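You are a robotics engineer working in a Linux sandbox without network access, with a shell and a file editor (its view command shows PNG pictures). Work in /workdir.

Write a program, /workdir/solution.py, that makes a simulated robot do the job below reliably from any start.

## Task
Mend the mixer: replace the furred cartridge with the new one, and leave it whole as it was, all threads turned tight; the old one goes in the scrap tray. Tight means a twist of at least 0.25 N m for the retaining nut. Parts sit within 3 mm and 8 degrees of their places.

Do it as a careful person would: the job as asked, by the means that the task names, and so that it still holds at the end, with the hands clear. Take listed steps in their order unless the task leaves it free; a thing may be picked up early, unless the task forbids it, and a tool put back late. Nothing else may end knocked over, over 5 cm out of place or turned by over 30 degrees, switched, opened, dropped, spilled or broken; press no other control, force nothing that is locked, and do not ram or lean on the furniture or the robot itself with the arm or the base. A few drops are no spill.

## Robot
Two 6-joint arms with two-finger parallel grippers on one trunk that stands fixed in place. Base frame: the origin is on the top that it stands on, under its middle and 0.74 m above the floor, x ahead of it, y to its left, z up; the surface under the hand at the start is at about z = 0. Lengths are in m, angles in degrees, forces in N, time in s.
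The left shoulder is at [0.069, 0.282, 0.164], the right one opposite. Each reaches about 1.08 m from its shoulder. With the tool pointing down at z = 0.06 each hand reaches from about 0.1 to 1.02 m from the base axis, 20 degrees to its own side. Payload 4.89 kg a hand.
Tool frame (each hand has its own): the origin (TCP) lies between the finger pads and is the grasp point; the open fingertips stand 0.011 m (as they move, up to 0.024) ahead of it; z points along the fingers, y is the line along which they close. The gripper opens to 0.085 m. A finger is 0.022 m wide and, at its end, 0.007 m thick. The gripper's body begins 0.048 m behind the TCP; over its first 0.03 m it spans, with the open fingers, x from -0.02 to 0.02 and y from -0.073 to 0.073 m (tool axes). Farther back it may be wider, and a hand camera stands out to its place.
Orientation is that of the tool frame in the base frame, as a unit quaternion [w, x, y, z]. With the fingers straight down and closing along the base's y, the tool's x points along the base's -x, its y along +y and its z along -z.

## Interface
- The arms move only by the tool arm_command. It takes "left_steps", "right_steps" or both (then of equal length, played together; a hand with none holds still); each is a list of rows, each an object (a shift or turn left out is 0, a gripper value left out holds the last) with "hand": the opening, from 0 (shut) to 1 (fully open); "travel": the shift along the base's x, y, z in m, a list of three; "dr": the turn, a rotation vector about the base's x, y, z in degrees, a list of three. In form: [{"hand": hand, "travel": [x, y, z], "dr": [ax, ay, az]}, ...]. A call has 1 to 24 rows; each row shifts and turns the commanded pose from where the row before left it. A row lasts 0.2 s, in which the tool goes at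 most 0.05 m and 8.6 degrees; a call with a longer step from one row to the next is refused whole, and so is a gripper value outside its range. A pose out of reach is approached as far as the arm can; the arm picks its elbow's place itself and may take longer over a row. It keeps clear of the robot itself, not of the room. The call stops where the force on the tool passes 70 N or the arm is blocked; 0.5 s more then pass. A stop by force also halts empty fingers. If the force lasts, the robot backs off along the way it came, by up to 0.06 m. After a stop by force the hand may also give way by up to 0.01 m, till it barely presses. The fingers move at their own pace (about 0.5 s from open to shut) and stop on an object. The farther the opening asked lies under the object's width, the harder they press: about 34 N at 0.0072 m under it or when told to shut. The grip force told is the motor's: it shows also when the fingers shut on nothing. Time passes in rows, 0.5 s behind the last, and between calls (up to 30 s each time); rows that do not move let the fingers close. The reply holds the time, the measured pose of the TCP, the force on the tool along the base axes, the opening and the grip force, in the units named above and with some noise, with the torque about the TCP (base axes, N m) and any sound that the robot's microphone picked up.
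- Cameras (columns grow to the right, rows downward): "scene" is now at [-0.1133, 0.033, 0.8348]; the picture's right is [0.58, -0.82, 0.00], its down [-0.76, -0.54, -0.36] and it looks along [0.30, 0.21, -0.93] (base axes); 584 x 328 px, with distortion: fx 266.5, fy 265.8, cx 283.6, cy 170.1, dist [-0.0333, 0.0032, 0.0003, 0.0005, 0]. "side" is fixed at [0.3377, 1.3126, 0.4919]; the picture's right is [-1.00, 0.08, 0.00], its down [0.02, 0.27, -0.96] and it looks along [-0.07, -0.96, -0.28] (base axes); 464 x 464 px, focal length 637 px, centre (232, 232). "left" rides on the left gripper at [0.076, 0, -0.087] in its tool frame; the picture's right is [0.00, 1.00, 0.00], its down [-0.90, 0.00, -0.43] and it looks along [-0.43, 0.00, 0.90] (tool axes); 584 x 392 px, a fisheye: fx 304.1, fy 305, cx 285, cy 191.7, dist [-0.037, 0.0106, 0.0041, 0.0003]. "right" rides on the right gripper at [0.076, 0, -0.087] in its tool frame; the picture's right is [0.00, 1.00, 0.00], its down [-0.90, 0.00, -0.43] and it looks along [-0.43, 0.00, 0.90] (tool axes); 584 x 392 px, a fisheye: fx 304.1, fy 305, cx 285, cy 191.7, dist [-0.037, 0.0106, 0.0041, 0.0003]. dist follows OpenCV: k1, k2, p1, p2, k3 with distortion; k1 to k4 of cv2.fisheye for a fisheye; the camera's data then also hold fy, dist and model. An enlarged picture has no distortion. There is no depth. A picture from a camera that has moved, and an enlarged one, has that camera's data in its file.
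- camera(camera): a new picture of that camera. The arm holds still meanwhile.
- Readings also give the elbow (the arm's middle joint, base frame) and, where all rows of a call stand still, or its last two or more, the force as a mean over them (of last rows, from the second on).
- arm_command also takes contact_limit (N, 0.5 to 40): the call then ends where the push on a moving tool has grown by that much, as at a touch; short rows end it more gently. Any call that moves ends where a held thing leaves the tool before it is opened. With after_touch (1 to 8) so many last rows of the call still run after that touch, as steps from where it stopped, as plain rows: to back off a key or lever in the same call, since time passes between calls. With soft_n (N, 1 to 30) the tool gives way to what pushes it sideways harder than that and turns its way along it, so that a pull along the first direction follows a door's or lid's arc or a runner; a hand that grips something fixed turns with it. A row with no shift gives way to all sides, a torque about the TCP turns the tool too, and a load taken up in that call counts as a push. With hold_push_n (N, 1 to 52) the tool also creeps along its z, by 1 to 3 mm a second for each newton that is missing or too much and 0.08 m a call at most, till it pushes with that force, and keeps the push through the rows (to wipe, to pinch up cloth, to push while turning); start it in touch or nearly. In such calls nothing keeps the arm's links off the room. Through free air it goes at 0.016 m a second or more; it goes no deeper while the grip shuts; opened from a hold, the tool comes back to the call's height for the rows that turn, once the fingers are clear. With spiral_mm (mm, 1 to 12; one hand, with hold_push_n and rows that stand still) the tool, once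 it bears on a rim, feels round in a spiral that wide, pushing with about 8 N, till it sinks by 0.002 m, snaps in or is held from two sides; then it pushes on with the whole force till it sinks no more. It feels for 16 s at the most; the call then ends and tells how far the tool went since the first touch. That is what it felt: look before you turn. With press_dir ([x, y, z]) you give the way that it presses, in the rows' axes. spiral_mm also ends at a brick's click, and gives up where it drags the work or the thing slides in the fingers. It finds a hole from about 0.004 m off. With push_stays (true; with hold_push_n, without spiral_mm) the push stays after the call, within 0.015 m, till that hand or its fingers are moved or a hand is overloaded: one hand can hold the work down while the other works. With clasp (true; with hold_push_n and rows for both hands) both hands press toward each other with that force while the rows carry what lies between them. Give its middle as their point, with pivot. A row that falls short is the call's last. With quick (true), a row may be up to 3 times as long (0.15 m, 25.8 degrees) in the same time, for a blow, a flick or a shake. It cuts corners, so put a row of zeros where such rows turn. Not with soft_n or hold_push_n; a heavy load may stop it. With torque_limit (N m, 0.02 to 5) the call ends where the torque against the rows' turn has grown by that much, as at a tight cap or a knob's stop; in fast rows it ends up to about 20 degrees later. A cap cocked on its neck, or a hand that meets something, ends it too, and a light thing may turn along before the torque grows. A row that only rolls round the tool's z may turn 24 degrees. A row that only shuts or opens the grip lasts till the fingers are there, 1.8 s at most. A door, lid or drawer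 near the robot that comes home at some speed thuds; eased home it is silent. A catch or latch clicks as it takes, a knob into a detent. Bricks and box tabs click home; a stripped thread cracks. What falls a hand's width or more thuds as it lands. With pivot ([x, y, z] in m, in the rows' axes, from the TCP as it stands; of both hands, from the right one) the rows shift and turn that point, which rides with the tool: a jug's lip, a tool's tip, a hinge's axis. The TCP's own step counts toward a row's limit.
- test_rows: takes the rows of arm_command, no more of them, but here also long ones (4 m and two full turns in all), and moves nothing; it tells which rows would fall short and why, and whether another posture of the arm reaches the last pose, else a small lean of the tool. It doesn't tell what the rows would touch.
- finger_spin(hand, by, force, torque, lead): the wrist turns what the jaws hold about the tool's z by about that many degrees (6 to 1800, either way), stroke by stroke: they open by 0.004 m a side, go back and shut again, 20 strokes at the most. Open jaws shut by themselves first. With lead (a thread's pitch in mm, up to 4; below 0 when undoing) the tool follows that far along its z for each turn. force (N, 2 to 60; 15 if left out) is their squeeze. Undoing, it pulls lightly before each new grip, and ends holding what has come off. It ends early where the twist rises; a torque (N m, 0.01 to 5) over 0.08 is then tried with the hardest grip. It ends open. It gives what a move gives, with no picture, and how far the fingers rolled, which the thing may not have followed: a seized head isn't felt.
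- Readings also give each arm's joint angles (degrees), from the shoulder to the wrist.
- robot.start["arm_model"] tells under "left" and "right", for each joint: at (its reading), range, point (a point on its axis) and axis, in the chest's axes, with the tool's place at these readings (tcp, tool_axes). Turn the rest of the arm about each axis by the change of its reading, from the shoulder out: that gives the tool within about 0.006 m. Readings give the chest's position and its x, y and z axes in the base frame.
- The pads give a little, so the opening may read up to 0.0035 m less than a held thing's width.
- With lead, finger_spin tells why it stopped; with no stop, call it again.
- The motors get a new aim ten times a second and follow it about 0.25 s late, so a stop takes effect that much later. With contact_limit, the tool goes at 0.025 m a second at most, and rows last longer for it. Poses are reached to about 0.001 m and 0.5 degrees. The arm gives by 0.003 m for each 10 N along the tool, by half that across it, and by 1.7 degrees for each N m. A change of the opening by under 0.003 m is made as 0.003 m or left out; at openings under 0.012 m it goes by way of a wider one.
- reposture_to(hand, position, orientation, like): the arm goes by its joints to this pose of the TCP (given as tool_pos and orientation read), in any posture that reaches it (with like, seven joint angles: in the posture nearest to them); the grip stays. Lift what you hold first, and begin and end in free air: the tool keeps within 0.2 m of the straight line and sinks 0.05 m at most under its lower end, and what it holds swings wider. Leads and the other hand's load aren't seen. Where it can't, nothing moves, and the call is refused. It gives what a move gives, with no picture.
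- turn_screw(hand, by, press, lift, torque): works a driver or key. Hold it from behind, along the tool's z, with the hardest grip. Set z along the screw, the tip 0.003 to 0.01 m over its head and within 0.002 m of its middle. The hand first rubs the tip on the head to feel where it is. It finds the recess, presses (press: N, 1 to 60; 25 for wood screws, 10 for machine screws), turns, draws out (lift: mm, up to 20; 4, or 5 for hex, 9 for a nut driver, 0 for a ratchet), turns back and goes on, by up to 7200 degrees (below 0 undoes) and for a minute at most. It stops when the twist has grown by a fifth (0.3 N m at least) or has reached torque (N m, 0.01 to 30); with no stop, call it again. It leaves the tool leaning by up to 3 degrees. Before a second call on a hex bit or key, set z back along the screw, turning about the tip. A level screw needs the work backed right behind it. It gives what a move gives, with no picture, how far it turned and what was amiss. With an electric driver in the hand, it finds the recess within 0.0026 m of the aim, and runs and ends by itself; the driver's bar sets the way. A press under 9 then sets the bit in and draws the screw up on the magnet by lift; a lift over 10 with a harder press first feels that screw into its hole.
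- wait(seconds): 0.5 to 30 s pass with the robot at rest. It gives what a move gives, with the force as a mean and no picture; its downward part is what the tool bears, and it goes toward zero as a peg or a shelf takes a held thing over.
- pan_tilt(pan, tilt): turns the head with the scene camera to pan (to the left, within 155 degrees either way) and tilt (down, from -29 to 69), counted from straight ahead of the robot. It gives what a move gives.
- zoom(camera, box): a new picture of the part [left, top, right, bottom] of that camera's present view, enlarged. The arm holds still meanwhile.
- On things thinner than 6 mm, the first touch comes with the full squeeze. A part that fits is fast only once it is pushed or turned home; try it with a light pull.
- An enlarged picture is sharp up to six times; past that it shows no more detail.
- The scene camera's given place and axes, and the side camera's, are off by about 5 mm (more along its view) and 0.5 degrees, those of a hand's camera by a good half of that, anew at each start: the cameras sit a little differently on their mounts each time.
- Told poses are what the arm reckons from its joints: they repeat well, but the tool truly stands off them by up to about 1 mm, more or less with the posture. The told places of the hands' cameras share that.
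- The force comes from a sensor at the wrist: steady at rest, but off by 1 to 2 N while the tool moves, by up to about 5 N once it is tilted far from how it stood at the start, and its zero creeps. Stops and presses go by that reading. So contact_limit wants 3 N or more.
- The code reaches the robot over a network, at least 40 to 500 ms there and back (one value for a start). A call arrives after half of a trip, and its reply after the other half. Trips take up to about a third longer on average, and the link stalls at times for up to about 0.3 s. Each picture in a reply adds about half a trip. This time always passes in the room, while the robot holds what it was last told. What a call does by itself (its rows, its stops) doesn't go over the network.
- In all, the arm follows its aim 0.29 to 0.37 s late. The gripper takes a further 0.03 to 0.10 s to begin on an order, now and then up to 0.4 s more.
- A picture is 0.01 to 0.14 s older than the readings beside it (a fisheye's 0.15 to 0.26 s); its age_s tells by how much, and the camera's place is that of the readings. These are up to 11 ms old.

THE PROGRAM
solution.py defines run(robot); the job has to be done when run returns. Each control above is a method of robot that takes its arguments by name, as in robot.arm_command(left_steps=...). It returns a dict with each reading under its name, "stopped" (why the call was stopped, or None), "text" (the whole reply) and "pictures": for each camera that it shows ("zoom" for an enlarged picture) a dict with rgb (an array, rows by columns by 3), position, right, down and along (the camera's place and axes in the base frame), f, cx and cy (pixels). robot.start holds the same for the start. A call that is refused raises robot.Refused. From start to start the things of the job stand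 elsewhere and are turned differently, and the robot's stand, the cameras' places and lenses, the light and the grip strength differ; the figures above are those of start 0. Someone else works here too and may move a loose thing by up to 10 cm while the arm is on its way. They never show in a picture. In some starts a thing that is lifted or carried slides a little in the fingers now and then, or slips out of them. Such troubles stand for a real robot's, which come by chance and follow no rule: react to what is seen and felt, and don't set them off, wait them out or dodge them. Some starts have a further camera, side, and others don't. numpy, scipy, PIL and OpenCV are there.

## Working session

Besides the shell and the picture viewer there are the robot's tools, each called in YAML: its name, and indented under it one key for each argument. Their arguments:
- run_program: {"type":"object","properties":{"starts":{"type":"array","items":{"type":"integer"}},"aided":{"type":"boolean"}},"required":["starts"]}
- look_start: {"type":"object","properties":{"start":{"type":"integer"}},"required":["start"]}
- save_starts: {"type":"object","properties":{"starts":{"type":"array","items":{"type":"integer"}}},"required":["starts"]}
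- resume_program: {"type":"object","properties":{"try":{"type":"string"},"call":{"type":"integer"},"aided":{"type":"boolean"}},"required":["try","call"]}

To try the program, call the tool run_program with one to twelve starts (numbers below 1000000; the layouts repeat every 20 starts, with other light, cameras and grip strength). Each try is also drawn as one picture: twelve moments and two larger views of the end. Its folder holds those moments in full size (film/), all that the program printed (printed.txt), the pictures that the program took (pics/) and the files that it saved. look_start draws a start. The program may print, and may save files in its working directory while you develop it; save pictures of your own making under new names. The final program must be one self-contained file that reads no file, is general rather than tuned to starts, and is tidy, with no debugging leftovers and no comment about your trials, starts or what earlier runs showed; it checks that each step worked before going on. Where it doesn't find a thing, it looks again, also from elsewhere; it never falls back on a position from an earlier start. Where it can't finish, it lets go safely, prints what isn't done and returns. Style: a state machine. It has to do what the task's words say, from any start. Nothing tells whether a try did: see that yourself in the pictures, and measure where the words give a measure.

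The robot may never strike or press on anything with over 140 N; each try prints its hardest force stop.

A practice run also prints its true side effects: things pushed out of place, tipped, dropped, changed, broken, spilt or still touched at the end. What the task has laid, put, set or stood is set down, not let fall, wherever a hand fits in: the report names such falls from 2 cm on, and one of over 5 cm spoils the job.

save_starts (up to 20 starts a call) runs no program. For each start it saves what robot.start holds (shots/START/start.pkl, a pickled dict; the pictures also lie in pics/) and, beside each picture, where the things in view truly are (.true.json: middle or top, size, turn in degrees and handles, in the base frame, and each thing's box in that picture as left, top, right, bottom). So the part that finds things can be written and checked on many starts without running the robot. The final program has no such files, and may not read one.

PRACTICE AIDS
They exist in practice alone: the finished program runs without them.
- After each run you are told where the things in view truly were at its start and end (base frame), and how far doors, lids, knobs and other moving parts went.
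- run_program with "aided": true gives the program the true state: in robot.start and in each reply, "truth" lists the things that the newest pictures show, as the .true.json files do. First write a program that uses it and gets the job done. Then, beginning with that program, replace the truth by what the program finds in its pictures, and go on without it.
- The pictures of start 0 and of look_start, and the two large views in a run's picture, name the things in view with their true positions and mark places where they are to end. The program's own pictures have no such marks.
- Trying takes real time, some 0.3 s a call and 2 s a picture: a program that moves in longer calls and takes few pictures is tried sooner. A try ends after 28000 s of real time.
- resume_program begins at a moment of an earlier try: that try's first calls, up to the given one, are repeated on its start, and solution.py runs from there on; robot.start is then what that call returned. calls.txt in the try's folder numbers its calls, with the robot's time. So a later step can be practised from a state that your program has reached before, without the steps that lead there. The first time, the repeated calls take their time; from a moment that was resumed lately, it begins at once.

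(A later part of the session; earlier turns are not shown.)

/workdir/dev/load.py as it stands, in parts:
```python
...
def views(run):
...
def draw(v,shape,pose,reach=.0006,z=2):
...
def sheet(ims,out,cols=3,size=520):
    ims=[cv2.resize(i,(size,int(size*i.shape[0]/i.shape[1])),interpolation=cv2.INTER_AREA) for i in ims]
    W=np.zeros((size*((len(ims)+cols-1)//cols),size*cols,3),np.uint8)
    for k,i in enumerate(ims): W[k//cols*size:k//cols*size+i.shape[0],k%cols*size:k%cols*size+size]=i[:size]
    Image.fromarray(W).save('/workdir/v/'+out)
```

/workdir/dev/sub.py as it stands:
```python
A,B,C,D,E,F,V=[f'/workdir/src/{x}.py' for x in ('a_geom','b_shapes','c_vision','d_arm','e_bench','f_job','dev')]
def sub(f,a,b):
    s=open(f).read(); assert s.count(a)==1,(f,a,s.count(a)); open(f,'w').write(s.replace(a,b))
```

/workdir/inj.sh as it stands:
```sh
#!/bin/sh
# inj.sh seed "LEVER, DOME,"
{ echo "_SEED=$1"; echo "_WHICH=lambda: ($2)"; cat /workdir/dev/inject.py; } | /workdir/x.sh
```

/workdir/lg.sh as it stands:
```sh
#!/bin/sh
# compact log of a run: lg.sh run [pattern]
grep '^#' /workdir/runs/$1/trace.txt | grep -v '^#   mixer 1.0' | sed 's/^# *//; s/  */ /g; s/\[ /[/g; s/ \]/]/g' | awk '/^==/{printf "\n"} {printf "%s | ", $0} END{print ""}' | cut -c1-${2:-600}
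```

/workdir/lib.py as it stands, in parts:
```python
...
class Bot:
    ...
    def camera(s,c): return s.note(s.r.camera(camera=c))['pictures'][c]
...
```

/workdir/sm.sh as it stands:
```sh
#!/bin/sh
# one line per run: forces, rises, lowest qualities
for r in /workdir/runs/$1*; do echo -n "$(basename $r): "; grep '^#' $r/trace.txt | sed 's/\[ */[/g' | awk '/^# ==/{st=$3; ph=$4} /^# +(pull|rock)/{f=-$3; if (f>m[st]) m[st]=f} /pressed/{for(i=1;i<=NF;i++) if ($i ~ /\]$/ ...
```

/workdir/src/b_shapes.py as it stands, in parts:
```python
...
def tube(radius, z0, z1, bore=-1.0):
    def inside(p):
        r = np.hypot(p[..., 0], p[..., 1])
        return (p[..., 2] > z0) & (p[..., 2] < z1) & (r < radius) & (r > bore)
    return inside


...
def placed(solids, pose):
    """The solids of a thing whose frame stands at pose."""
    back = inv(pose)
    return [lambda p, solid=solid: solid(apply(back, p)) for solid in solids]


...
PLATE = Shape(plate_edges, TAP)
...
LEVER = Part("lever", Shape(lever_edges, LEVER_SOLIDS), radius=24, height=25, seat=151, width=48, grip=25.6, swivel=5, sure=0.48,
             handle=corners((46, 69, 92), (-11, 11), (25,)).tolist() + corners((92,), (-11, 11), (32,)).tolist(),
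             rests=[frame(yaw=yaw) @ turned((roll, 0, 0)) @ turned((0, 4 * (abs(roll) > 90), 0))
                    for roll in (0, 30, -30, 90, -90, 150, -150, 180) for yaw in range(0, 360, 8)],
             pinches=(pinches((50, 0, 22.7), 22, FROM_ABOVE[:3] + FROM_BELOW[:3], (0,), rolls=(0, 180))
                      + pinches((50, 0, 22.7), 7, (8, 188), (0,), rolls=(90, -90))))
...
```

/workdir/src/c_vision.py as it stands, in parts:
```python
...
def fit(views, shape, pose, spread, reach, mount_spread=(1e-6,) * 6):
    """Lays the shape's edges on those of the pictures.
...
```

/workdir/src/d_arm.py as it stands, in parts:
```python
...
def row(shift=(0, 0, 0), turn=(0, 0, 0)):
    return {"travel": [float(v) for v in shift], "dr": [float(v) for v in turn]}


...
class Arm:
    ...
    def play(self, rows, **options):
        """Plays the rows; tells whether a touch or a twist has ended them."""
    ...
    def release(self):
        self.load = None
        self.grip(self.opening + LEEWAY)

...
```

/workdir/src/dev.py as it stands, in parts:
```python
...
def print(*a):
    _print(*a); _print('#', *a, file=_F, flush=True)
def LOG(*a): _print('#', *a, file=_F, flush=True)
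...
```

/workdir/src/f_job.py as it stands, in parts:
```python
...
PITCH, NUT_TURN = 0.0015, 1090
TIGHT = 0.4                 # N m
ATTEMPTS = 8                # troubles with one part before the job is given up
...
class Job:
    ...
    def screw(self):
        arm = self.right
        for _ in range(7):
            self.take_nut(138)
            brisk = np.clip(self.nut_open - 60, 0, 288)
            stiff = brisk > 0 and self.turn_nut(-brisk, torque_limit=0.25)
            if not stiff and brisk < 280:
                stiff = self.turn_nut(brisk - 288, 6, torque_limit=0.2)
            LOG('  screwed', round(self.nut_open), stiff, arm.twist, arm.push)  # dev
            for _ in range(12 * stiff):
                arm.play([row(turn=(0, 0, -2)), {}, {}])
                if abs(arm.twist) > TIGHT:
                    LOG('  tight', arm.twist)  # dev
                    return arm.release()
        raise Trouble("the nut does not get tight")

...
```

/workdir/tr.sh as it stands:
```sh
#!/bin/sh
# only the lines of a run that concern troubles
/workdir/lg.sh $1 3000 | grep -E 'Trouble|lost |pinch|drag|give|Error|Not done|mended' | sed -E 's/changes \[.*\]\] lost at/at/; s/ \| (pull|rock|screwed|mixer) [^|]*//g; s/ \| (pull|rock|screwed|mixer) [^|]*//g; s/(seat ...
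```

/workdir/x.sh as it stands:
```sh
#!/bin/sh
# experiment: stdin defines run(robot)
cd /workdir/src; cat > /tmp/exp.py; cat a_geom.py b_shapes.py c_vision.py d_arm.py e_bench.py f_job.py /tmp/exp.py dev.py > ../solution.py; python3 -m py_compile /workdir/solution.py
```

```bash
cd /workdir; for r in runs/0[0-3]*; do f=$r/trace.txt; [ -f $f ] || continue; grep -q '#   tight' $f || continue; grep -q 'true retaining' $f || continue; echo -n "$(basename $r): "; awk '/true guest room mixer/{m=$(NF-2)} /true retaining nut/{n=$(NF-2); if (!first) {first=1; printf "first %d ", (n-m+720)%360}} /#   tight/{t=$3; after=1} after&&/^# ==/{printf "end %d (twist %s)\n", (n-m+720)%360, t; exit}' $f; done
```

```text
028_start1: first 0 end 237 (twist 0.46)
029_start13: first 0 end 230 (twist 0.42)
029_start14: first 0 end 253 (twist 0.47)
029_start15: first 0 end 246 (twist 0.41)
033_start18: first 0 end 306 (twist 0.5)
033_start2: first 0 end 198 (twist 0.42)
033_start3: first 0 end 240 (twist 0.46)
```

```bash
cd /workdir && ./x.sh <<'E'
def run(robot):
    def yaws():
        t = {x['name']: x for x in robot.camera(camera='right')['truth']}
        return [t.get(n, {}).get('yaw') for n in ('retaining nut', 'guest room mixer')]
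    def go(rows, **k):
        return robot.arm_command(right_steps=rows, **k)
    print('start', yaws())
    go([{"hand": 0.037 / 0.085}])
    for k in range(12):
        r = go([row(turn=(0, 0, 2))] )
        r2 = go([{}])
        print('j6', r['right_joint angles'][-1], 'Mz', r['right_moment'][2], r2['right_moment'][2], 'Mxy', r2['right_moment'][:2], yaws())
    go([{"hand": 0.8}])
E
```

```text
(no output)
```

resume_program:
  try: "runs/039_start75"
  call: 229
  aided: true

```text
start 75: the program ran to its end; ended at 378 s after 39 calls; force stops 0; side effects: none; picture: runs/042_start75/film.png
truly, at the start (base frame, m): guest room mixer middle [0.209, -0.031, 0.064], turned -85.0 degrees; new cartridge middle [0.275, 0.291, 0.038], turned -90.0 degrees; dome cover middle [0.233, -0.029, 0.131], turned -85.0 degrees; tap lever middle [0.199, -0.032, 0.167], turned -85.0 degrees; scrap top [0.295, -0.247, 0.004], turned -63.0 degrees; plant bay light switch middle [0.41, -0.555, 0.344], turned to 18.0 degrees (shut 0.0, open 18.0); mixer leaflet middle [0.481, 0.33, 0.133], turned -87.0 degrees
truly, at the end (base frame, m): guest room mixer middle [0.21, -0.031, 0.064], turned -88.0 degrees; new cartridge middle [0.233, -0.029, 0.133], turned -88.0 degrees; retaining nut middle [0.234, -0.03, 0.13], turned 158.0 degrees; dome cover middle [0.263, 0.131, 0.016], turned -90.0 degrees; tap lever middle [0.456, -0.076, 0.016], turned -91.0 degrees; furred cartridge middle [0.294, -0.248, 0.038], turned -90.0 degrees; scrap top [0.295, -0.247, 0.004], turned -63.0 degrees; scrap tray middle [0.295, -0.247, 0.015], turned -63.0 degrees; spares tray middle [0.276, 0.291, 0.006], turned -90.0 degrees; mixer leaflet middle [0.481, 0.33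, 0.133], turned -87.0 degrees; tape carton middle [0.21, -0.46, 0.021], turned -79.0 degrees
truly, parts that move: plant bay light switch turns from 0 (shut) to 18 (open) degrees: 18 at the start, 18 to 18 on the way, 18 at the end
start [139.0, -98.0]
j6 -134.9 Mz -0.08 -0.25 Mxy [-0.15, -0.22] [139.0, -98.0]
j6 -136.0 Mz -0.92 -0.22 Mxy [1.0, 0.04] [140.0, -97.0]
j6 -138.5 Mz -0.41 -0.19 Mxy [0.85, 0.1] [142.0, -96.0]
j6 -140.5 Mz -0.89 -0.73 Mxy [-0.31, -0.13] [143.0, -95.0]
j6 -142.6 Mz -0.47 -0.24 Mxy [0.7, 0.22] [145.0, -94.0]
j6 -144.5 Mz -0.61 -0.14 Mxy [0.92, 0.26] [146.0, -93.0]
j6 -146.7 Mz -0.72 -0.43 Mxy [0.92, 0.29] [148.0, -92.0]
j6 -148.8 Mz -0.02 -0.3 Mxy [0.65, 0.3] [150.0, -91.0]
j6 -150.7 Mz -0.25 -0.32 Mxy [0.77, 0.4] [152.0, -90.0]
j6 -152.8 Mz -0.19 -0.39 Mxy [0.28, 0.15] [154.0, -89.0]
j6 -154.8 Mz -0.17 -0.47 Mxy [0.28, 0.11] [156.0, -88.0]
j6 -156.8 Mz -0.21 -0.14 Mxy [0.78, 0.57] [158.0, -88.0]
```

```bash
cd /workdir && cat > /tmp/tight.py <<'E'
def run(robot):
    def yaws():
        t = {x['name']: x for x in robot.camera(camera='right')['truth']}
        return [t.get(n, {}).get('yaw') for n in ('retaining nut', 'guest room mixer')]
    def go(rows, **k):
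        return robot.arm_command(right_steps=rows, **k)
    print('start', yaws())
    out = []
    for k in range(6):
        r = go([row((0, 0, DOWN if k < 2 else 0), (0, 0, -3))])
        out.append((r['right_moment'][2], r['right_force'][2]))
    print(out, yaws())
    go([{"hand": 0.8}])
    print('open', yaws())
    go([{"hand": 0.037 / 0.085}])
    for k in range(10):
        a = go([row(turn=(0, 0, 4))])
        print('back', a['right_moment'][2], yaws(), end=' | ')
    go([{"hand": 0.8}])
E
(echo "DOWN=0"; cat /tmp/tight.py) | ./x.sh
```

```text
(no output)
```

resume_program:
  try: "runs/039_start75"
  call: 209
  aided: true

```text
start 75: the program ran to its end; ended at 332 s after 15 calls; force stops 0; side effects: mx nut is still touched; picture: runs/043_start75/film.png
truly, at the start (base frame, m): guest room mixer middle [0.209, -0.031, 0.064], turned -85.0 degrees; new cartridge middle [0.275, 0.291, 0.038], turned -90.0 degrees; dome cover middle [0.233, -0.029, 0.131], turned -85.0 degrees; tap lever middle [0.199, -0.032, 0.167], turned -85.0 degrees; scrap top [0.295, -0.247, 0.004], turned -63.0 degrees; plant bay light switch middle [0.41, -0.555, 0.344], turned to 18.0 degrees (shut 0.0, open 18.0); mixer leaflet middle [0.481, 0.33, 0.133], turned -87.0 degrees
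truly, at the end (base frame, m): guest room mixer middle [0.208, -0.032, 0.064], turned -87.0 degrees; new cartridge middle [0.232, -0.03, 0.133], turned -87.0 degrees; retaining nut middle [0.232, -0.031, 0.13], turned 154.0 degrees; dome cover middle [0.263, 0.131, 0.016], turned -90.0 degrees; furred cartridge middle [0.294, -0.248, 0.038], turned -90.0 degrees; scrap tray middle [0.295, -0.247, 0.015], turned -63.0 degrees; spares tray middle [0.276, 0.291, 0.006], turned -90.0 degrees; mixer leaflet middle [0.481, 0.33, 0.133], turned -87.0 degrees; tape carton middle [0.21, -0.46, 0.021], turned -79.0 degrees
truly, parts that move: plant bay light switch turns from 0 (shut) to 18 (open) degrees: 18 at the start, 18 to 18 on the way, 18 at the end
start [163.0, -85.0]
[(0.39, 2.9), (0.31, 0.1), (0.49, 0.5), (0.4, 0.6), (0.67, 0.1), (0.45, -2.1)] [152.0, -87.0]
open [152.0, -88.0]
TypeError: print() got an unexpected keyword argument 'end'
```

```bash
cd /workdir && sed -i "s/, end=' | ')/)/" /tmp/tight.py && (echo "DOWN=0"; cat /tmp/tight.py) | ./x.sh
```

```text
(no output)
```

resume_program:
  try: "runs/039_start75"
  call: 209
  aided: true

```text
start 75: the program ran to its end; ended at 342 s after 32 calls; force stops 0; side effects: none; picture: runs/044_start75/film.png
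truly, at the start (base frame, m): guest room mixer middle [0.209, -0.031, 0.064], turned -85.0 degrees; new cartridge middle [0.275, 0.291, 0.038], turned -90.0 degrees; dome cover middle [0.233, -0.029, 0.131], turned -85.0 degrees; tap lever middle [0.199, -0.032, 0.167], turned -85.0 degrees; scrap top [0.295, -0.247, 0.004], turned -63.0 degrees; plant bay light switch middle [0.41, -0.555, 0.344], turned to 18.0 degrees (shut 0.0, open 18.0); mixer leaflet middle [0.481, 0.33, 0.133], turned -87.0 degrees
truly, at the end (base frame, m): guest room mixer middle [0.21, -0.034, 0.064], turned -80.0 degrees; new cartridge middle [0.232, -0.03, 0.133], turned -80.0 degrees; retaining nut middle [0.233, -0.03, 0.13], turned -170.0 degrees; dome cover middle [0.263, 0.131, 0.016], turned -90.0 degrees; tap lever middle [0.456, -0.076, 0.016], turned -91.0 degrees; furred cartridge middle [0.294, -0.248, 0.038], turned -90.0 degrees; scrap top [0.295, -0.247, 0.004], turned -63.0 degrees; scrap tray middle [0.295, -0.247, 0.015], turned -63.0 degrees; spares tray middle [0.276, 0.291, 0.006], turned -90.0 degrees; mixer leaflet middle [0.481, 0.33, 0.133], turned -87.0 degrees; tape carton middle [0.21, -0.46, 0.021], turned -79.0 degrees
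truly, parts that move: plant bay light switch turns from 0 (shut) to 18 (open) degrees: 18 at the start, 18 to 18 on the way, 18 at the end
start [163.0, -85.0]
[(0.39, 2.9), (0.31, 0.1), (0.49, 0.5), (0.4, 0.6), (0.67, 0.1), (0.45, -2.1)] [152.0, -87.0]
open [152.0, -88.0]
back -0.34 [154.0, -87.0]
back -0.24 [158.0, -85.0]
back -0.24 [162.0, -83.0]
back -0.07 [166.0, -82.0]
back -0.07 [170.0, -81.0]
back -0.08 [174.0, -80.0]
back -0.02 [178.0, -80.0]
back -0.06 [-178.0, -80.0]
back 0.03 [-174.0, -80.0]
back 0.02 [-170.0, -80.0]
```

```bash
cd /workdir/dev && python3 - <<'E'
from sub import *
sub(F, '''            for _ in range(12 * stiff):
                arm.play([row(turn=(0, 0, -2)), {}, {}])
                if abs(arm.twist) > TIGHT:
                    LOG('  tight', arm.twist)  # dev
                    return arm.release()
''', '''            twists = []
            while stiff and len(twists) < 8:
                arm.play([row(turn=(0, 0, -3))])
                twists.append(arm.twist)
                if sum(twists[-4:]) / 4 > TIGHT:
                    LOG('  tight', round(sum(twists[-4:]) / 4, 2), twists)  # dev
                    return arm.release()
''')
sub(F, "TIGHT = 0.4                 # N m", "TIGHT = 0.35                # N m, as the mean of four readings")
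E
cd /workdir; cat dev/inject.py; ./inj.sh 11 "LEVER, DOME, NUT, RING, OLD, NEW"
```

```text
_JOB = []
def INJECT(r, k):
    job = _JOB[0]; arm = job.right; rows = k.get('right_steps')
    key = arm.load and job.steps and (arm.load.name, job.steps[0][1])
    if rows and key in _PLAN and len(k) == 1 and arm.load not in job.bench.mounted and sum(norm(x.get('travel', [0])) for x in rows) > 0.09:
        j = int(_PLAN.pop(key) * (len(rows) - 1))
        rows = rows[:j] + [dict(rows[j], hand=arm.share(arm.opening + 0.01))] + rows[j + 1:j + 2]
        out = dict(r.arm_command(right_steps=rows)); out['stopped'] = 'INJECTED: the held thing left the tool'
        LOG('  inject', out['right_tool_pos'])
        return out
    return r.arm_command(**k)
def run(robot):
    global _PLAN
    rng = np.random.default_rng(int(robot.start['pictures']['scene']['rgb'][::7, ::7].sum()) + _SEED)
    _PLAN = {(p.name, 'off' if p is OLD else 'on' if p is NEW else str(rng.choice(['off', 'on']))): rng.uniform() for p in _WHICH()}
    _JOB.append(Job(robot)); _JOB[0].run()
```

run_program:
  starts: [15,7,19]
  aided: true

```text
start 15: the program ran to its end; ended at 1083 s after 531 calls; force stops 0; side effects: none; picture: runs/045_start15/film.png
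truly, at the start (base frame, m): guest room mixer middle [0.209, -0.031, 0.064], turned -85.0 degrees; new cartridge middle [0.275, 0.291, 0.038], turned -90.0 degrees; dome cover middle [0.233, -0.029, 0.131], turned -85.0 degrees; tap lever middle [0.199, -0.032, 0.167], turned -85.0 degrees; scrap top [0.295, -0.247, 0.004], turned -63.0 degrees; plant bay light switch middle [0.41, -0.555, 0.344], turned to 18.0 degrees (shut 0.0, open 18.0); mixer leaflet middle [0.481, 0.33, 0.133], turned -87.0 degrees
truly, at the end (base frame, m): guest room mixer middle [0.209, -0.031, 0.064], turned -85.0 degrees; new cartridge middle [0.231, -0.029, 0.133], turned -85.0 degrees; dome cover middle [0.233, -0.029, 0.131], turned 158.0 degrees; tap lever middle [0.199, -0.032, 0.167], turned -85.0 degrees; furred cartridge middle [0.297, -0.246, 0.022], turned 90.0 degrees; scrap top [0.295, -0.247, 0.004], turned -63.0 degrees; scrap tray middle [0.295, -0.247, 0.015], turned -63.0 degrees; plant bay light switch middle [0.41, -0.555, 0.344], turned to 18.0 degrees (shut 0.0, open 18.0); tape carton middle [0.21, -0.46, 0.021], turned -79.0 degrees
truly, parts that move: plant bay light switch turns from 0 (shut) to 18 (open) degrees: 18 at the start, 18 to 18 on the way, 18 at the end
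Trouble: the lever has slipped from the fingers
Trouble: the old cartridge has slipped from the fingers
Trouble: the new cartridge has slipped from the fingers
Trouble: the ring has slipped from the fingers
Trouble: the nut has slipped from the fingers
Trouble: the dome has slipped from the fingers
The mixer is mended.

start 7: the program ran to its end; ended at 804 s after 443 calls; force stops 0; side effects: none; picture: runs/045_start7/film.png
truly, at the start (base frame, m): guest room mixer middle [0.223, 0.057, 0.064], turned -95.0 degrees; new cartridge middle [0.281, 0.402, 0.038], turned -75.0 degrees; dome cover middle [0.247, 0.055, 0.131], turned -95.0 degrees; tap lever middle [0.214, 0.058, 0.167], turned -95.0 degrees; scrap top [0.309, -0.146, 0.004], turned -56.0 degrees; plant bay light switch middle [0.46, -0.455, 0.344], turned to 18.0 degrees (shut 0.0, open 18.0); mixer leaflet middle [0.557, 0.447, 0.133], turned -94.0 degrees; scrap tray middle [0.309, -0.146, 0.015], turned -56.0 degrees; spares tray middle [0.282, 0.402, 0.006], turned -75.0 degrees
truly, at the end (base frame, m): guest room mixer middle [0.223, 0.058, 0.064], turned -97.0 degrees; new cartridge middle [0.247, 0.056, 0.133], turned -95.0 degrees; dome cover middle [0.247, 0.055, 0.131], turned 14.0 degrees; tap lever middle [0.214, 0.059, 0.168], turned -96.0 degrees; furred cartridge middle [0.31, -0.143, 0.021], turned 90.0 degrees; scrap top [0.31, -0.147, 0.004], turned -57.0 degrees; scrap tray middle [0.31, -0.147, 0.015], turned -57.0 degrees; plant bay light switch middle [0.46, -0.455, 0.344], turned to 18.0 degrees (shut 0.0, open 18.0); tape carton middle [0.26, -0.36, 0.021], turned -79.0 degrees
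truly, parts that move: plant bay light switch turns from 0 (shut) to 18 (open) degrees: 18 at the start, 18 to 18 on the way, 18 at the end
Trouble: the lever has slipped from the fingers
Trouble: the dome has slipped from the fingers
Trouble: the nut has slipped from the fingers
Trouble: the old cartridge has slipped from the fingers
Trouble: the new cartridge has slipped from the fingers
Trouble: the ring has slipped from the fingers
Trouble: the mixer is not where it was
The mixer is mended.

start 19: the program ran to its end; ended at 1327 s after 649 calls; force stops 0; side effects: none; picture: runs/045_start19/film.png
truly, at the start (base frame, m): guest room mixer middle [0.204, 0.204, 0.064], turned -89.0 degrees; new cartridge middle [0.317, 0.392, 0.038], turned -104.0 degrees; dome cover middle [0.228, 0.205, 0.131], turned -89.0 degrees; tap lever middle [0.194, 0.204, 0.167], turned -89.0 degrees; scrap top [0.306, -0.184, 0.004], turned -66.0 degrees; spares tray middle [0.318, 0.392, 0.006], turned -104.0 degrees; mixer leaflet middle [0.524, 0.397, 0.133], turned -85.0 degrees
truly, at the end (base frame, m): guest room mixer middle [0.204, 0.204, 0.064], turned -89.0 degrees; new cartridge middle [0.228, 0.205, 0.133], turned -89.0 degrees; dome cover middle [0.228, 0.204, 0.131], turned -128.0 degrees; tap lever middle [0.195, 0.204, 0.167], turned -89.0 degrees; furred cartridge middle [0.308, -0.188, 0.021], turned 90.0 degrees; scrap top [0.306, -0.184, 0.004], turned -66.0 degrees; scrap tray middle [0.306, -0.184, 0.015], turned -66.0 degrees; plant bay light switch middle [0.46, -0.455, 0.344], turned to 18.0 degrees (shut 0.0, open 18.0); tape carton middle [0.26, -0.36, 0.021], turned -79.0 degrees
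truly, parts that move: plant bay light switch turns from 0 (shut) to 18 (open) degrees: 18 at the start, 18 to 18 on the way, 18 at the end
Trouble: the nut has slipped from the fingers
Trouble: the ring has slipped from the fingers
Trouble: the old cartridge has slipped from the fingers
Trouble: the old cartridge lay too close to something to be taken
Trouble: the old cartridge lay too close to something to be taken
Trouble: the old cartridge lay too close to something to be taken
Trouble: the old cartridge lay too close to something to be taken
Trouble: the old cartridge lay too close to something to be taken
Trouble: the old cartridge lay too close to something to be taken
Trouble: the new cartridge has slipped from the fingers
Trouble: the dome has slipped from the fingers
Trouble: the dome is not where it was
Trouble: the lever has slipped from the fingers
The mixer is mended.
```

```bash
cd /workdir; ./sm.sh 045; grep -h '#   tight' runs/045*/trace.txt; ./tr.sh 045_start19 520; echo; ./tr.sh 045_start7 520 | tail -5; grep -n 'true furred' runs/045_start19/trace.txt | cut -c1-120 | sed -n 1,30p
```

```text
045_start15: pull 17 16 press 28 20 tight 0.37 cal 0.95 rise nu-0.3 ri-0.5 le0.5 do0.1 q sc0.84(ol) fi0.80(ol) lo0.78(ne) lu0.90(ne) se0.82(ri) he0.64(ne) mi0.75(le)
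045_start19: pull 21 8 press 30 18 tight 0.4 cal 0.94 rise nu-0.1 ri0.8 le0.5 do-0.3 q sc0.84(ol) fi0.79(ol) lo0.06(do) lu0.89(ne) se0.82(ol) he0.82(ne) mi0.76(le)
045_start7: pull 23 6 press 40 13 tight 0.57 cal 0.94 rise nu-0.1 ri0.5 le0.6 do-0.2 q sc0.86(ol) fi0.82(ol) lo0.76(le) lu0.91(ne) se0.81(nu) he0.83(ne) mi0.59(le)
#   tight 0.37 [0.24, 0.28, 0.44, 0.51]
#   tight 0.4 [0.16, 0.34, 0.51, 0.58]
#   tight 0.57 [0.65, 0.73, 0.9]
== nut off 95.1 | seated 0.87 | inject [0.3449, 0.0705, 0.1568] | Trouble: the nut has slipped from the fingers | 
== nut off 157.8 | at [0.3447 0.0706] | lost [0.344 0.084] 0.002 0.9 [322. 82. 11.] lean 0 yaw 0 | 
== ring off 169.4 | seated 0.85 | inject [0.3285, 0.0631, 0.145] | Trouble: the ring has slipped from the fingers | 
== ring off 197.1 | at [0.3284 0.0632] | lost [0.336 0.08] 0.002 0.57 [294. 115. 11.] lean 4 yaw 0 | lost [0.3 0.06] 0.002 0.35 [321. 83. 28.] lean 12 yaw -179 | lost [0.296 0.112] 0.002 0.92 [294. 114. 4.] lean 0 yaw 0 | 
== old cartridge off 240.1 | scrap 0.96 [0.308 -0.184] [0.316 -0.184] | seated 0.82 | inject [0.2464, 0.1252, 0.2005] | Trouble: the old cartridge has slipped from the fingers | 
== old cartridge off 268.0 | at [0.2464 0.1252] | lost [0.296 0.116] 0.002 0.38 [284. 112. 33.] lean 23 yaw 166 | lost [0.229 0.205] 0.099 0.39 [227. 213. 143.] lean 25 yaw 105 | lost [0.3 0.06] 0.002 0.35 [277. 102. 53.] lean 28 yaw -135 | lost [0.16 0.148] 0.002 0.29 [145. 146. 43.] lean 85 yaw 91 | lost [0.332 0.088] 0.002 0.32 [299. 124. 51.] lean 29 yaw 45 | lost [0.208 0.008] 0.002 0.33 [239. 44. 36.] lean 97 yaw 88 | lost [0.224 0.26] 0.002 0.27 [256. 296. 21.] lean 95 yaw 90 | lost [0.312 0.26] 0.002 0.19 [
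== old cartridge off 467.4 | at [0.187 0.3364] | lost [0.156 0.348] 0.002 0.62 [163. 378. 18.] lean 92 yaw -86 | unreachable [0.164 0.388 0.217] 180 | lost [0.164 0.388] 0.002 0.71 [163. 378. 18.] lean 90 yaw -86 | unreachable [0.1708 0.3454 0.0377] 90 | unreachable [0.171 0.3512 0.0401] -88 | unreachable [0.1765 0.3578 0.0385] -86 | unreachable [0.1673 0.3539 0.0583] -60 | drag [0.1644 0.3591 0.0361] [0.0383 -0.0321 0.] [-0.183 0.183 -0.9659] -45 | Trouble: the old cartridge lay too close to something to be taken 
== old cartridge off 526.8 | at [0.2027 0.3269] | lost [0.168 0.352] 0.002 0.66 [180. 375. 18.] lean 91 yaw -110 | unreachable [0.1845 0.3518 0.0391] -110 | unreachable [0.1738 0.3575 0.0595] -30 | unreachable [0.1754 0.3517 0.0587] -75 | unreachable [0.1768 0.3523 0.0587] -60 | unreachable [0.178 0.3533 0.0587] -45 | unreachable [0.179 0.3545 0.0587] -30 | unreachable [0.1796 0.359 0.0587] 15 | unreachable [0.1796 0.356 0.0587] -15 | unreachable [0.1798 0.3575 0.0587] 0 | drag [0.1738 0.3575 0.0365] [0.025 0.0433 
== old cartridge off 570.1 | at [0.1988 0.4008] | unreachable [0.1931 0.3744 0.111] -60 | unreachable [0.2056 0.3869 0.111] -30 | unreachable [0.2102 0.404 0.111] 0 | lost [0.176 0.404] 0.002 0.54 [171. 388. 18.] lean 92 yaw -103 | lost [0.16 0.364] 0.002 0.65 [172. 388. 18.] lean 90 yaw -103 | unreachable [0.1788 0.3653 0.0385] -103 | unreachable [0.1705 0.3647 0.0579] -60 | drag [0.1675 0.3699 0.0357] [0.025 -0.0433 0.] [-0.183 0.183 -0.9659] -45 | Trouble: the old cartridge lay too close to something to be taken
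== old cartridge off 627.2 | at [0.1925 0.3266] | lost [0.156 0.348] 0.002 0.58 [165. 371. 18.] lean 90 yaw -107 | unreachable [0.1891 0.3584 0.111] -60 | unreachable [0.2016 0.3709 0.111] -30 | unreachable [0.2062 0.388 0.111] 0 | lost [0.172 0.388] 0.002 0.67 [165. 371. 18.] lean 88 yaw -108 | unreachable [0.1696 0.3471 0.038] -107 | unreachable [0.162 0.348 0.059] -60 | drag [0.159 0.3532 0.0368] [0.047 -0.0171 0.] [-0.183 0.183 -0.9659] -45 | Trouble: the old cartridge lay too close to something to be taken | 
== old cartridge off 685.0 | at [0.206 0.3361] | lost [0.18 0.348] 0.002 0.69 [185. 364. 18.] lean 90 yaw -108 | unreachable [0.1833 0.3426 0.0355] -108 | drag [0.1795 0.3458 0.0362] [0.025 0.0433 0.] [0. 0. -1.] -60 | Trouble: the old cartridge lay too close to something to be taken | 
== old cartridge off 721.9 | at [0.2045 0.3891] | lost [0.204 0.392] 0.002 0.67 [209. 407. 19.] lean 89 yaw -108 | unreachable [0.2063 0.3857 0.0327] -108 | unreachable [0.2084 0.3898 0.0351] -106 | unreachable [0.2054 0.381 0.0349] -110 | unreachable [0.2038 0.3754 0.0356] -112 | pinch [0.024 0. 0.013] [-1. 0. -0.] tool [-0.4687 0.1727 -0.8663] -108 | 
== new cartridge on 782.7 | loose 0.79 | lug 0.93 [319. 392.4 4.] 166.2 | inject [0.2284, 0.2054, 0.2353] | Trouble: the new cartridge has slipped from the fingers | 
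== new cartridge on 801.8 | at [0.2284 0.2054] | lost [0.229 0.205] 0.099 0.72 [226. 187. 145.] lean 73 yaw 83 | pinch [0.0145 0. 0.0169] [-0.9659 0. -0.2588] tool [-0.04 -0.034 -0.9986] 81 | 
== new cartridge on 841.9 | give [0.3653 -0.4084 -0.8365] 3 180 | held 0.88 | short [-15.2 403.2 -86.5] [-34.1 -5.9 64.3] | laid [0.392 -0.028 -0.] [0.7 0.1 1.1] 180 | 
== dome on 1071.1 | loose 0.9 | inject [0.4245, 0.0676, 0.0907] | Trouble: the dome has slipped from the fingers | 
== dome on 1086.0 | at [0.4246 0.0678] | lost [0.436 0.072] 0.002 0.83 [423. 68. 17.] lean 0 yaw 0 | 
== dome on 1098.0 | loose 0.06 | Trouble: the dome is not where it was | 
== dome on 1117.0 | at [0.4214 0.0686] | lost [0.42 0.12] 0.002 0.94 [439. 136. 17.] lean 0 yaw 0 | pinch [0. 0. 0.028] [0. 0. -1.] tool [0.0075 -0.0027 -1.] -150 | 
== lever on 1205.7 | loose 0.76 | inject [0.2528, 0.1389, 0.2023] | Trouble: the lever has slipped from the fingers | 
== lever on 1221.9 | at [0.253 0.1389] | lost [0.24 0.104] 0.002 0.69 [210. 91. 16.] lean 1 yaw -156 | 
== old cartridge end 1320.0 | scrap 0.84 [0.304 -0.184] [0.308 -0.184] | finish 0.79 [274.5 -186.4 19.6] | The mixer is mended. | end 1326.6 | 

== new cartridge on 470.3 | at [0.2562 0.143] | lost [0.288 0.172] 0.002 0.88 [264. 207. 35.] lean 1 yaw 0 | 
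== ring on 535.0 | loose 0.98 | inject [0.2586, 0.0881, 0.2183] | Trouble: the ring has slipped from the fingers | 
== ring on 549.1 | at [0.2582 0.0876] | lost [0.249 0.056] 0.129 0.5 [248. 61. 145.] lean 35 yaw 85 | lost [0.276 0.16] 0.002 1.0 [278. 166. 4.] lean 0 yaw 0 | 
== lever on 730.6 | loose 0.76 | Trouble: the mixer is not where it was | 
== old cartridge end 799.2 | scrap 0.86 [0.312 -0.148] [0.316 -0.144] | finish 0.82 [277.5 -141.6 21.4] | The mixer is mended. | end 804.0 | 
91:        true furred cartridge [0.227, 0.205, 0.133] yaw -89.0 tilt 0
258:        true furred cartridge [0.227, 0.205, 0.133] yaw -88.0 tilt 0
260:        true furred cartridge [0.227, 0.205, 0.144] yaw -89.0 tilt 0
262:        true furred cartridge [0.227, 0.206, 0.21] yaw -89.0 tilt 0
265:        true furred cartridge [0.227, 0.206, 0.211] yaw -89.0 tilt 0
272:        true furred cartridge [0.158, 0.4, 0.017] yaw -176.0 tilt 91
274:        true furred cartridge [0.156, 0.398, 0.017] yaw -165.0 tilt 90
382:        true furred cartridge [0.157, 0.399, 0.017] yaw -165.0 tilt 90
384:        true furred cartridge [0.162, 0.378, 0.018] yaw 4.0 tilt 90
432:        true furred cartridge [0.162, 0.378, 0.019] yaw 2.0 tilt 88
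434:        true furred cartridge [0.186, 0.378, 0.018] yaw -19.0 tilt 95
436:        true furred cartridge [0.179, 0.375, 0.019] yaw -20.0 tilt 90
486:        true furred cartridge [0.18, 0.376, 0.019] yaw -20.0 tilt 90
488:        true furred cartridge [0.171, 0.389, 0.018] yaw -12.0 tilt 90
536:        true furred cartridge [0.171, 0.389, 0.019] yaw -13.0 tilt 89
538:        true furred cartridge [0.165, 0.371, 0.019] yaw -18.0 tilt 90
586:        true furred cartridge [0.166, 0.371, 0.018] yaw -18.0 tilt 90
588:        true furred cartridge [0.185, 0.364, 0.017] yaw 162.0 tilt 90
590:        true furred cartridge [0.186, 0.364, 0.017] yaw 162.0 tilt 90
616:        true furred cartridge [0.186, 0.364, 0.016] yaw 162.0 tilt 90
618:        true furred cartridge [0.21, 0.406, 0.016] yaw 162.0 tilt 90
620:        true furred cartridge [0.21, 0.406, 0.017] yaw 162.0 tilt 90
657:        true furred cartridge [0.209, 0.406, 0.017] yaw 162.0 tilt 90
659:        true furred cartridge [0.21, 0.406, 0.057] yaw 162.0 tilt 90
664:        true furred cartridge [0.308, -0.185, 0.05] yaw 114.0 tilt 92
668:        true furred cartridge [0.308, -0.185, 0.031] yaw 81.0 tilt 90
671:        true furred cartridge [0.308, -0.185, 0.022] yaw 89.0 tilt 90
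674:        true furred cartridge [0.308, -0.188, 0.021] yaw 90.0 tilt 90
```

```bash
cd /workdir && cat dev/load.py; grep -n -B12 -A3 '#   short' runs/045_start19/trace.txt | cut -c1-250
```

```text
import pickle,os,sys,glob,time
from PIL import Image
for f in ('a_geom','b_shapes','c_vision','d_arm','e_bench'): exec(open(f'/workdir/src/{f}.py').read())
def LOG(*a): print(*a)
np.set_printoptions(precision=3,suppress=True,linewidth=170)
def views(run):
    run=glob.glob(f'/workdir/runs/{run}*')[0]
    L=pickle.load(open(run+'/views.pkl','rb'));out=[]
    files=sorted(f for f in glob.glob(run+'/pics/*_zoom.png'))
    import json
    J=[json.load(open(f[:-3]+'json')) for f in files]
    k=0
    for m in L:
        for j in range(k,len(files)):
            d=J[j]
            if abs(d.get('f',d.get('focal_px',0))-m['f'])<.06: break
        else: continue
        k=j+1
        v=View(dict(rgb=np.array(Image.open(files[j]).convert('RGB')),f=m['f'],cx=m['cx'],cy=m['cy']),m['cam'].copy());v.meta=m;v.file=files[j];v.tag=m.get('tag') or ''
        r=m['reading'];side=m.get('side','right')
        if r and v.tag!='survey' and 'scene' not in v.tag:
            w,x,y,z=r[side+'_orientation'];v.tool=m.get('tool',frame(r[side+'_tool_pos'],rotation=Rotation.from_quat([x,y,z,w]).as_matrix()))
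            half=r[side+'_gripper_width']/2
            fingers = [block(-0.0125, 0.0125, y, y + 0.012, -0.03, 0.026) for y in (half + 0.0003, -half - 0.0123)]
            links = [block(-0.022, 0.022, y, y + 0.04, -0.08, -0.005) for y in (half + 0.0003, -half - 0.0403)]
            v.blinds=placed(fingers+links,v.tool)
        v.truth={t['name']:t for t in m['truth'] or []}
        out.append(v)
    return out
def tagged(V,t): return [v for v in V if v.tag==t][0]
def draw(v,shape,pose,reach=.0006,z=2):
    im=cv2.resize(np.array(Image.open(v.file).convert('RGB')),None,fx=z,fy=z,interpolation=cv2.INTER_CUBIC)
    E=shape.visible(v,pose)
    if len(E):
        px,_,_=drawn(v,pose,E);q,n,w=match(v,pose,E,reach)
        for a,b,c in zip(px,q,w):
            ok=c>0 and norm(a-b)<max(.7,.00035*v.scale(pose[:3,3]))
            cv2.circle(im,tuple(int(t) for t in (a+.5)*z),2,(0,255,0) if ok else (255,0,255),-1)
    return im
def sheet(ims,out,cols=3,size=520):
    ims=[cv2.resize(i,(size,int(size*i.shape[0]/i.shape[1])),interpolation=cv2.INTER_AREA) for i in ims]
    W=np.zeros((size*((len(ims)+cols-1)//cols),size*cols,3),np.uint8)
    for k,i in enumerate(ims): W[k//cols*size:k//cols*size+i.shape[0],k%cols*size:k%cols*size+size]=i[:size]
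    Image.fromarray(W).save('/workdir/v/'+out)
736-        true new cartridge [0.414, 0.184, 0.419] yaw -24.0 tilt 91
737- 398 arm_com l n=1 d=[ 17.6 -41.5   0. ] r=[ 0.   0.  -5.2]   -> t=859.5 p=[0.5518, 0.5069, 0.4499] j6=0.2 F=[0.9, 0.3, 0.5] M=[-0.06, 0.13, -0.05] w=0.0853 g=0.0
738-        true new cartridge [0.414, 0.185, 0.419] yaw -24.0 tilt 91
739- 399 arm_com l n=24 d=[ -58.4 -129.3  -21.6] r=[-32.7  83.1 108.2]   -> t=865.2 p=[0.4939, 0.3769, 0.4286] j6=109.4 F=[-0.6, -0.9, 0.1] M=[0.06, -0.11, -0.01] w=0.0853 g=0.1
740- 400 arm_com l n=11 d=[-26.8 -59.3  -9.9] r=[-4.5 64.6 14.4]   -> t=868.3 p=[0.4683, 0.318, 0.4188] j6=150.2 F=[-1.1, -1.3, -1.0] M=[-0.17, -0.03, 0.03] w=0.0853 g=0.1
741- 401 arm_com l n=2 d=[-29.7 -69.3   0.1] r=[-0.   0.2  0.1] [40.0]  -> t=870.3 p=[0.4385, 0.2487, 0.4185] j6=150.1 F=[-0.5, -1.2, -1.2] M=[-0.21, -0.01, -0.04] w=0.0405 g=0.1
742- 402 arm_com l n=9 d=[-16.7 -41.7   0.7] r=[0.1 0.1 0.1]  contact_limit=8 -> t=873.0 p=[0.4207, 0.207, 0.4191] j6=150.0 F=[-0.8, -0.6, -1.2] M=[-0.16, -0.03, 0.03] w=0.0405 g=0.1
743- 403 arm_com l n=1 d=[0 0 0] r=[0 0 0] [19.0]  -> t=874.4 p=[0.4207, 0.2074, 0.4196] j6=150.0 F=[-0.8, -1.1, -1.4] M=[-0.26, -0.1, -0.06] w=0.0235 g=22.2
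744- 404 arm_com r n=1 d=[0 0 0] r=[0 0 0] [50.7]  -> t=875.9 p=[0.3987, 0.1691, 0.4324] j6=-3.7 F=[0.5, 0.4, 1.7] M=[0.05, 0.21, -0.05] w=0.0503 g=0.1
745- 405 arm_com r n=14 d=[   1.3 -389.1  117.6] r=[ 36.8   8.3 -62.5]   -> t=877.0 p=[0.3848, 0.1832, 0.4635] j6=-2.2 F=[0.1, 1.5, 1.3] M=[-0.11, 0.16, -0.08] w=0.0503 g=0.0
746-        >> right hand out of reach, approached as far as the arm can: row 1 (row 1: joint 3 at its end (1 is at the shoulder); short by 0.004 m and 0.0 degrees)
747-        true new cartridge [0.414, 0.184, 0.419] yaw -24.0 tilt 91
748:#   short [-15.2 403.2 -86.5] [-34.1  -5.9  64.3]
749- 406 arm_com r n=12 d=[  15.2 -403.2   86.5] r=[ 36.5   8.8 -62.7]   -> t=880.4 p=[0.3997, -0.2205, 0.5494] j6=10.1 F=[0.7, 0.1, -0.2] M=[-0.02, 0.14, -0.02] w=0.0503 g=0.1
750- 407 arm_com l n=24 d=[-13.1 -36.3   0.3] r=[   9.8 -129.6  -62.6]   -> t=886.1 p=[0.4093, 0.171, 0.4198] j6=75.6 F=[-0.9, -0.4, 0.4] M=[0.09, -0.17, 0.02] w=0.0235 g=23.0
751-        true new cartridge [0.403, 0.158, 0.401] yaw -81.0 tilt 33
```

```bash
cd /workdir/dev && python3 - <<'E'
exec(open('load.py').read())
ims=[]
for run in ('045_start7','039_start74','039_start75'):
    V=views(run)
    i=[k for k,v in enumerate(V) if v.tag=='held lever']
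    ms=[k for k,v in enumerate(V) if v.tag=='mixer' and v.meta['reading']['right_gripper_width']<0.05 and v.meta['reading']['right_gripper_width']>0.0475 and k>len(V)-25]
    for k in ms[:2]:
        v=V[k]; print(run,k,v.meta['reading']['right_gripper_width'])
        v.blinds+=placed([tube(0.026,-0.002,0.025)], v.tool@inv(LEVER.grasp.pose))
        print(fit([v],PLATE,v.meta['pose'],(8,8,.3,.01,.01,4),0.002)[1])
        ims.append(draw(v,PLATE,v.meta['pose']))
sheet(ims[:6],'a.png',3,460)
E
```

```text
045_start7 81 0.0481
0.7628205128205128
039_start74 34 0.0476
1.0
039_start74 48 0.0479
0.6794871794871795
039_start75 48 0.048
0.6794871794871795
```

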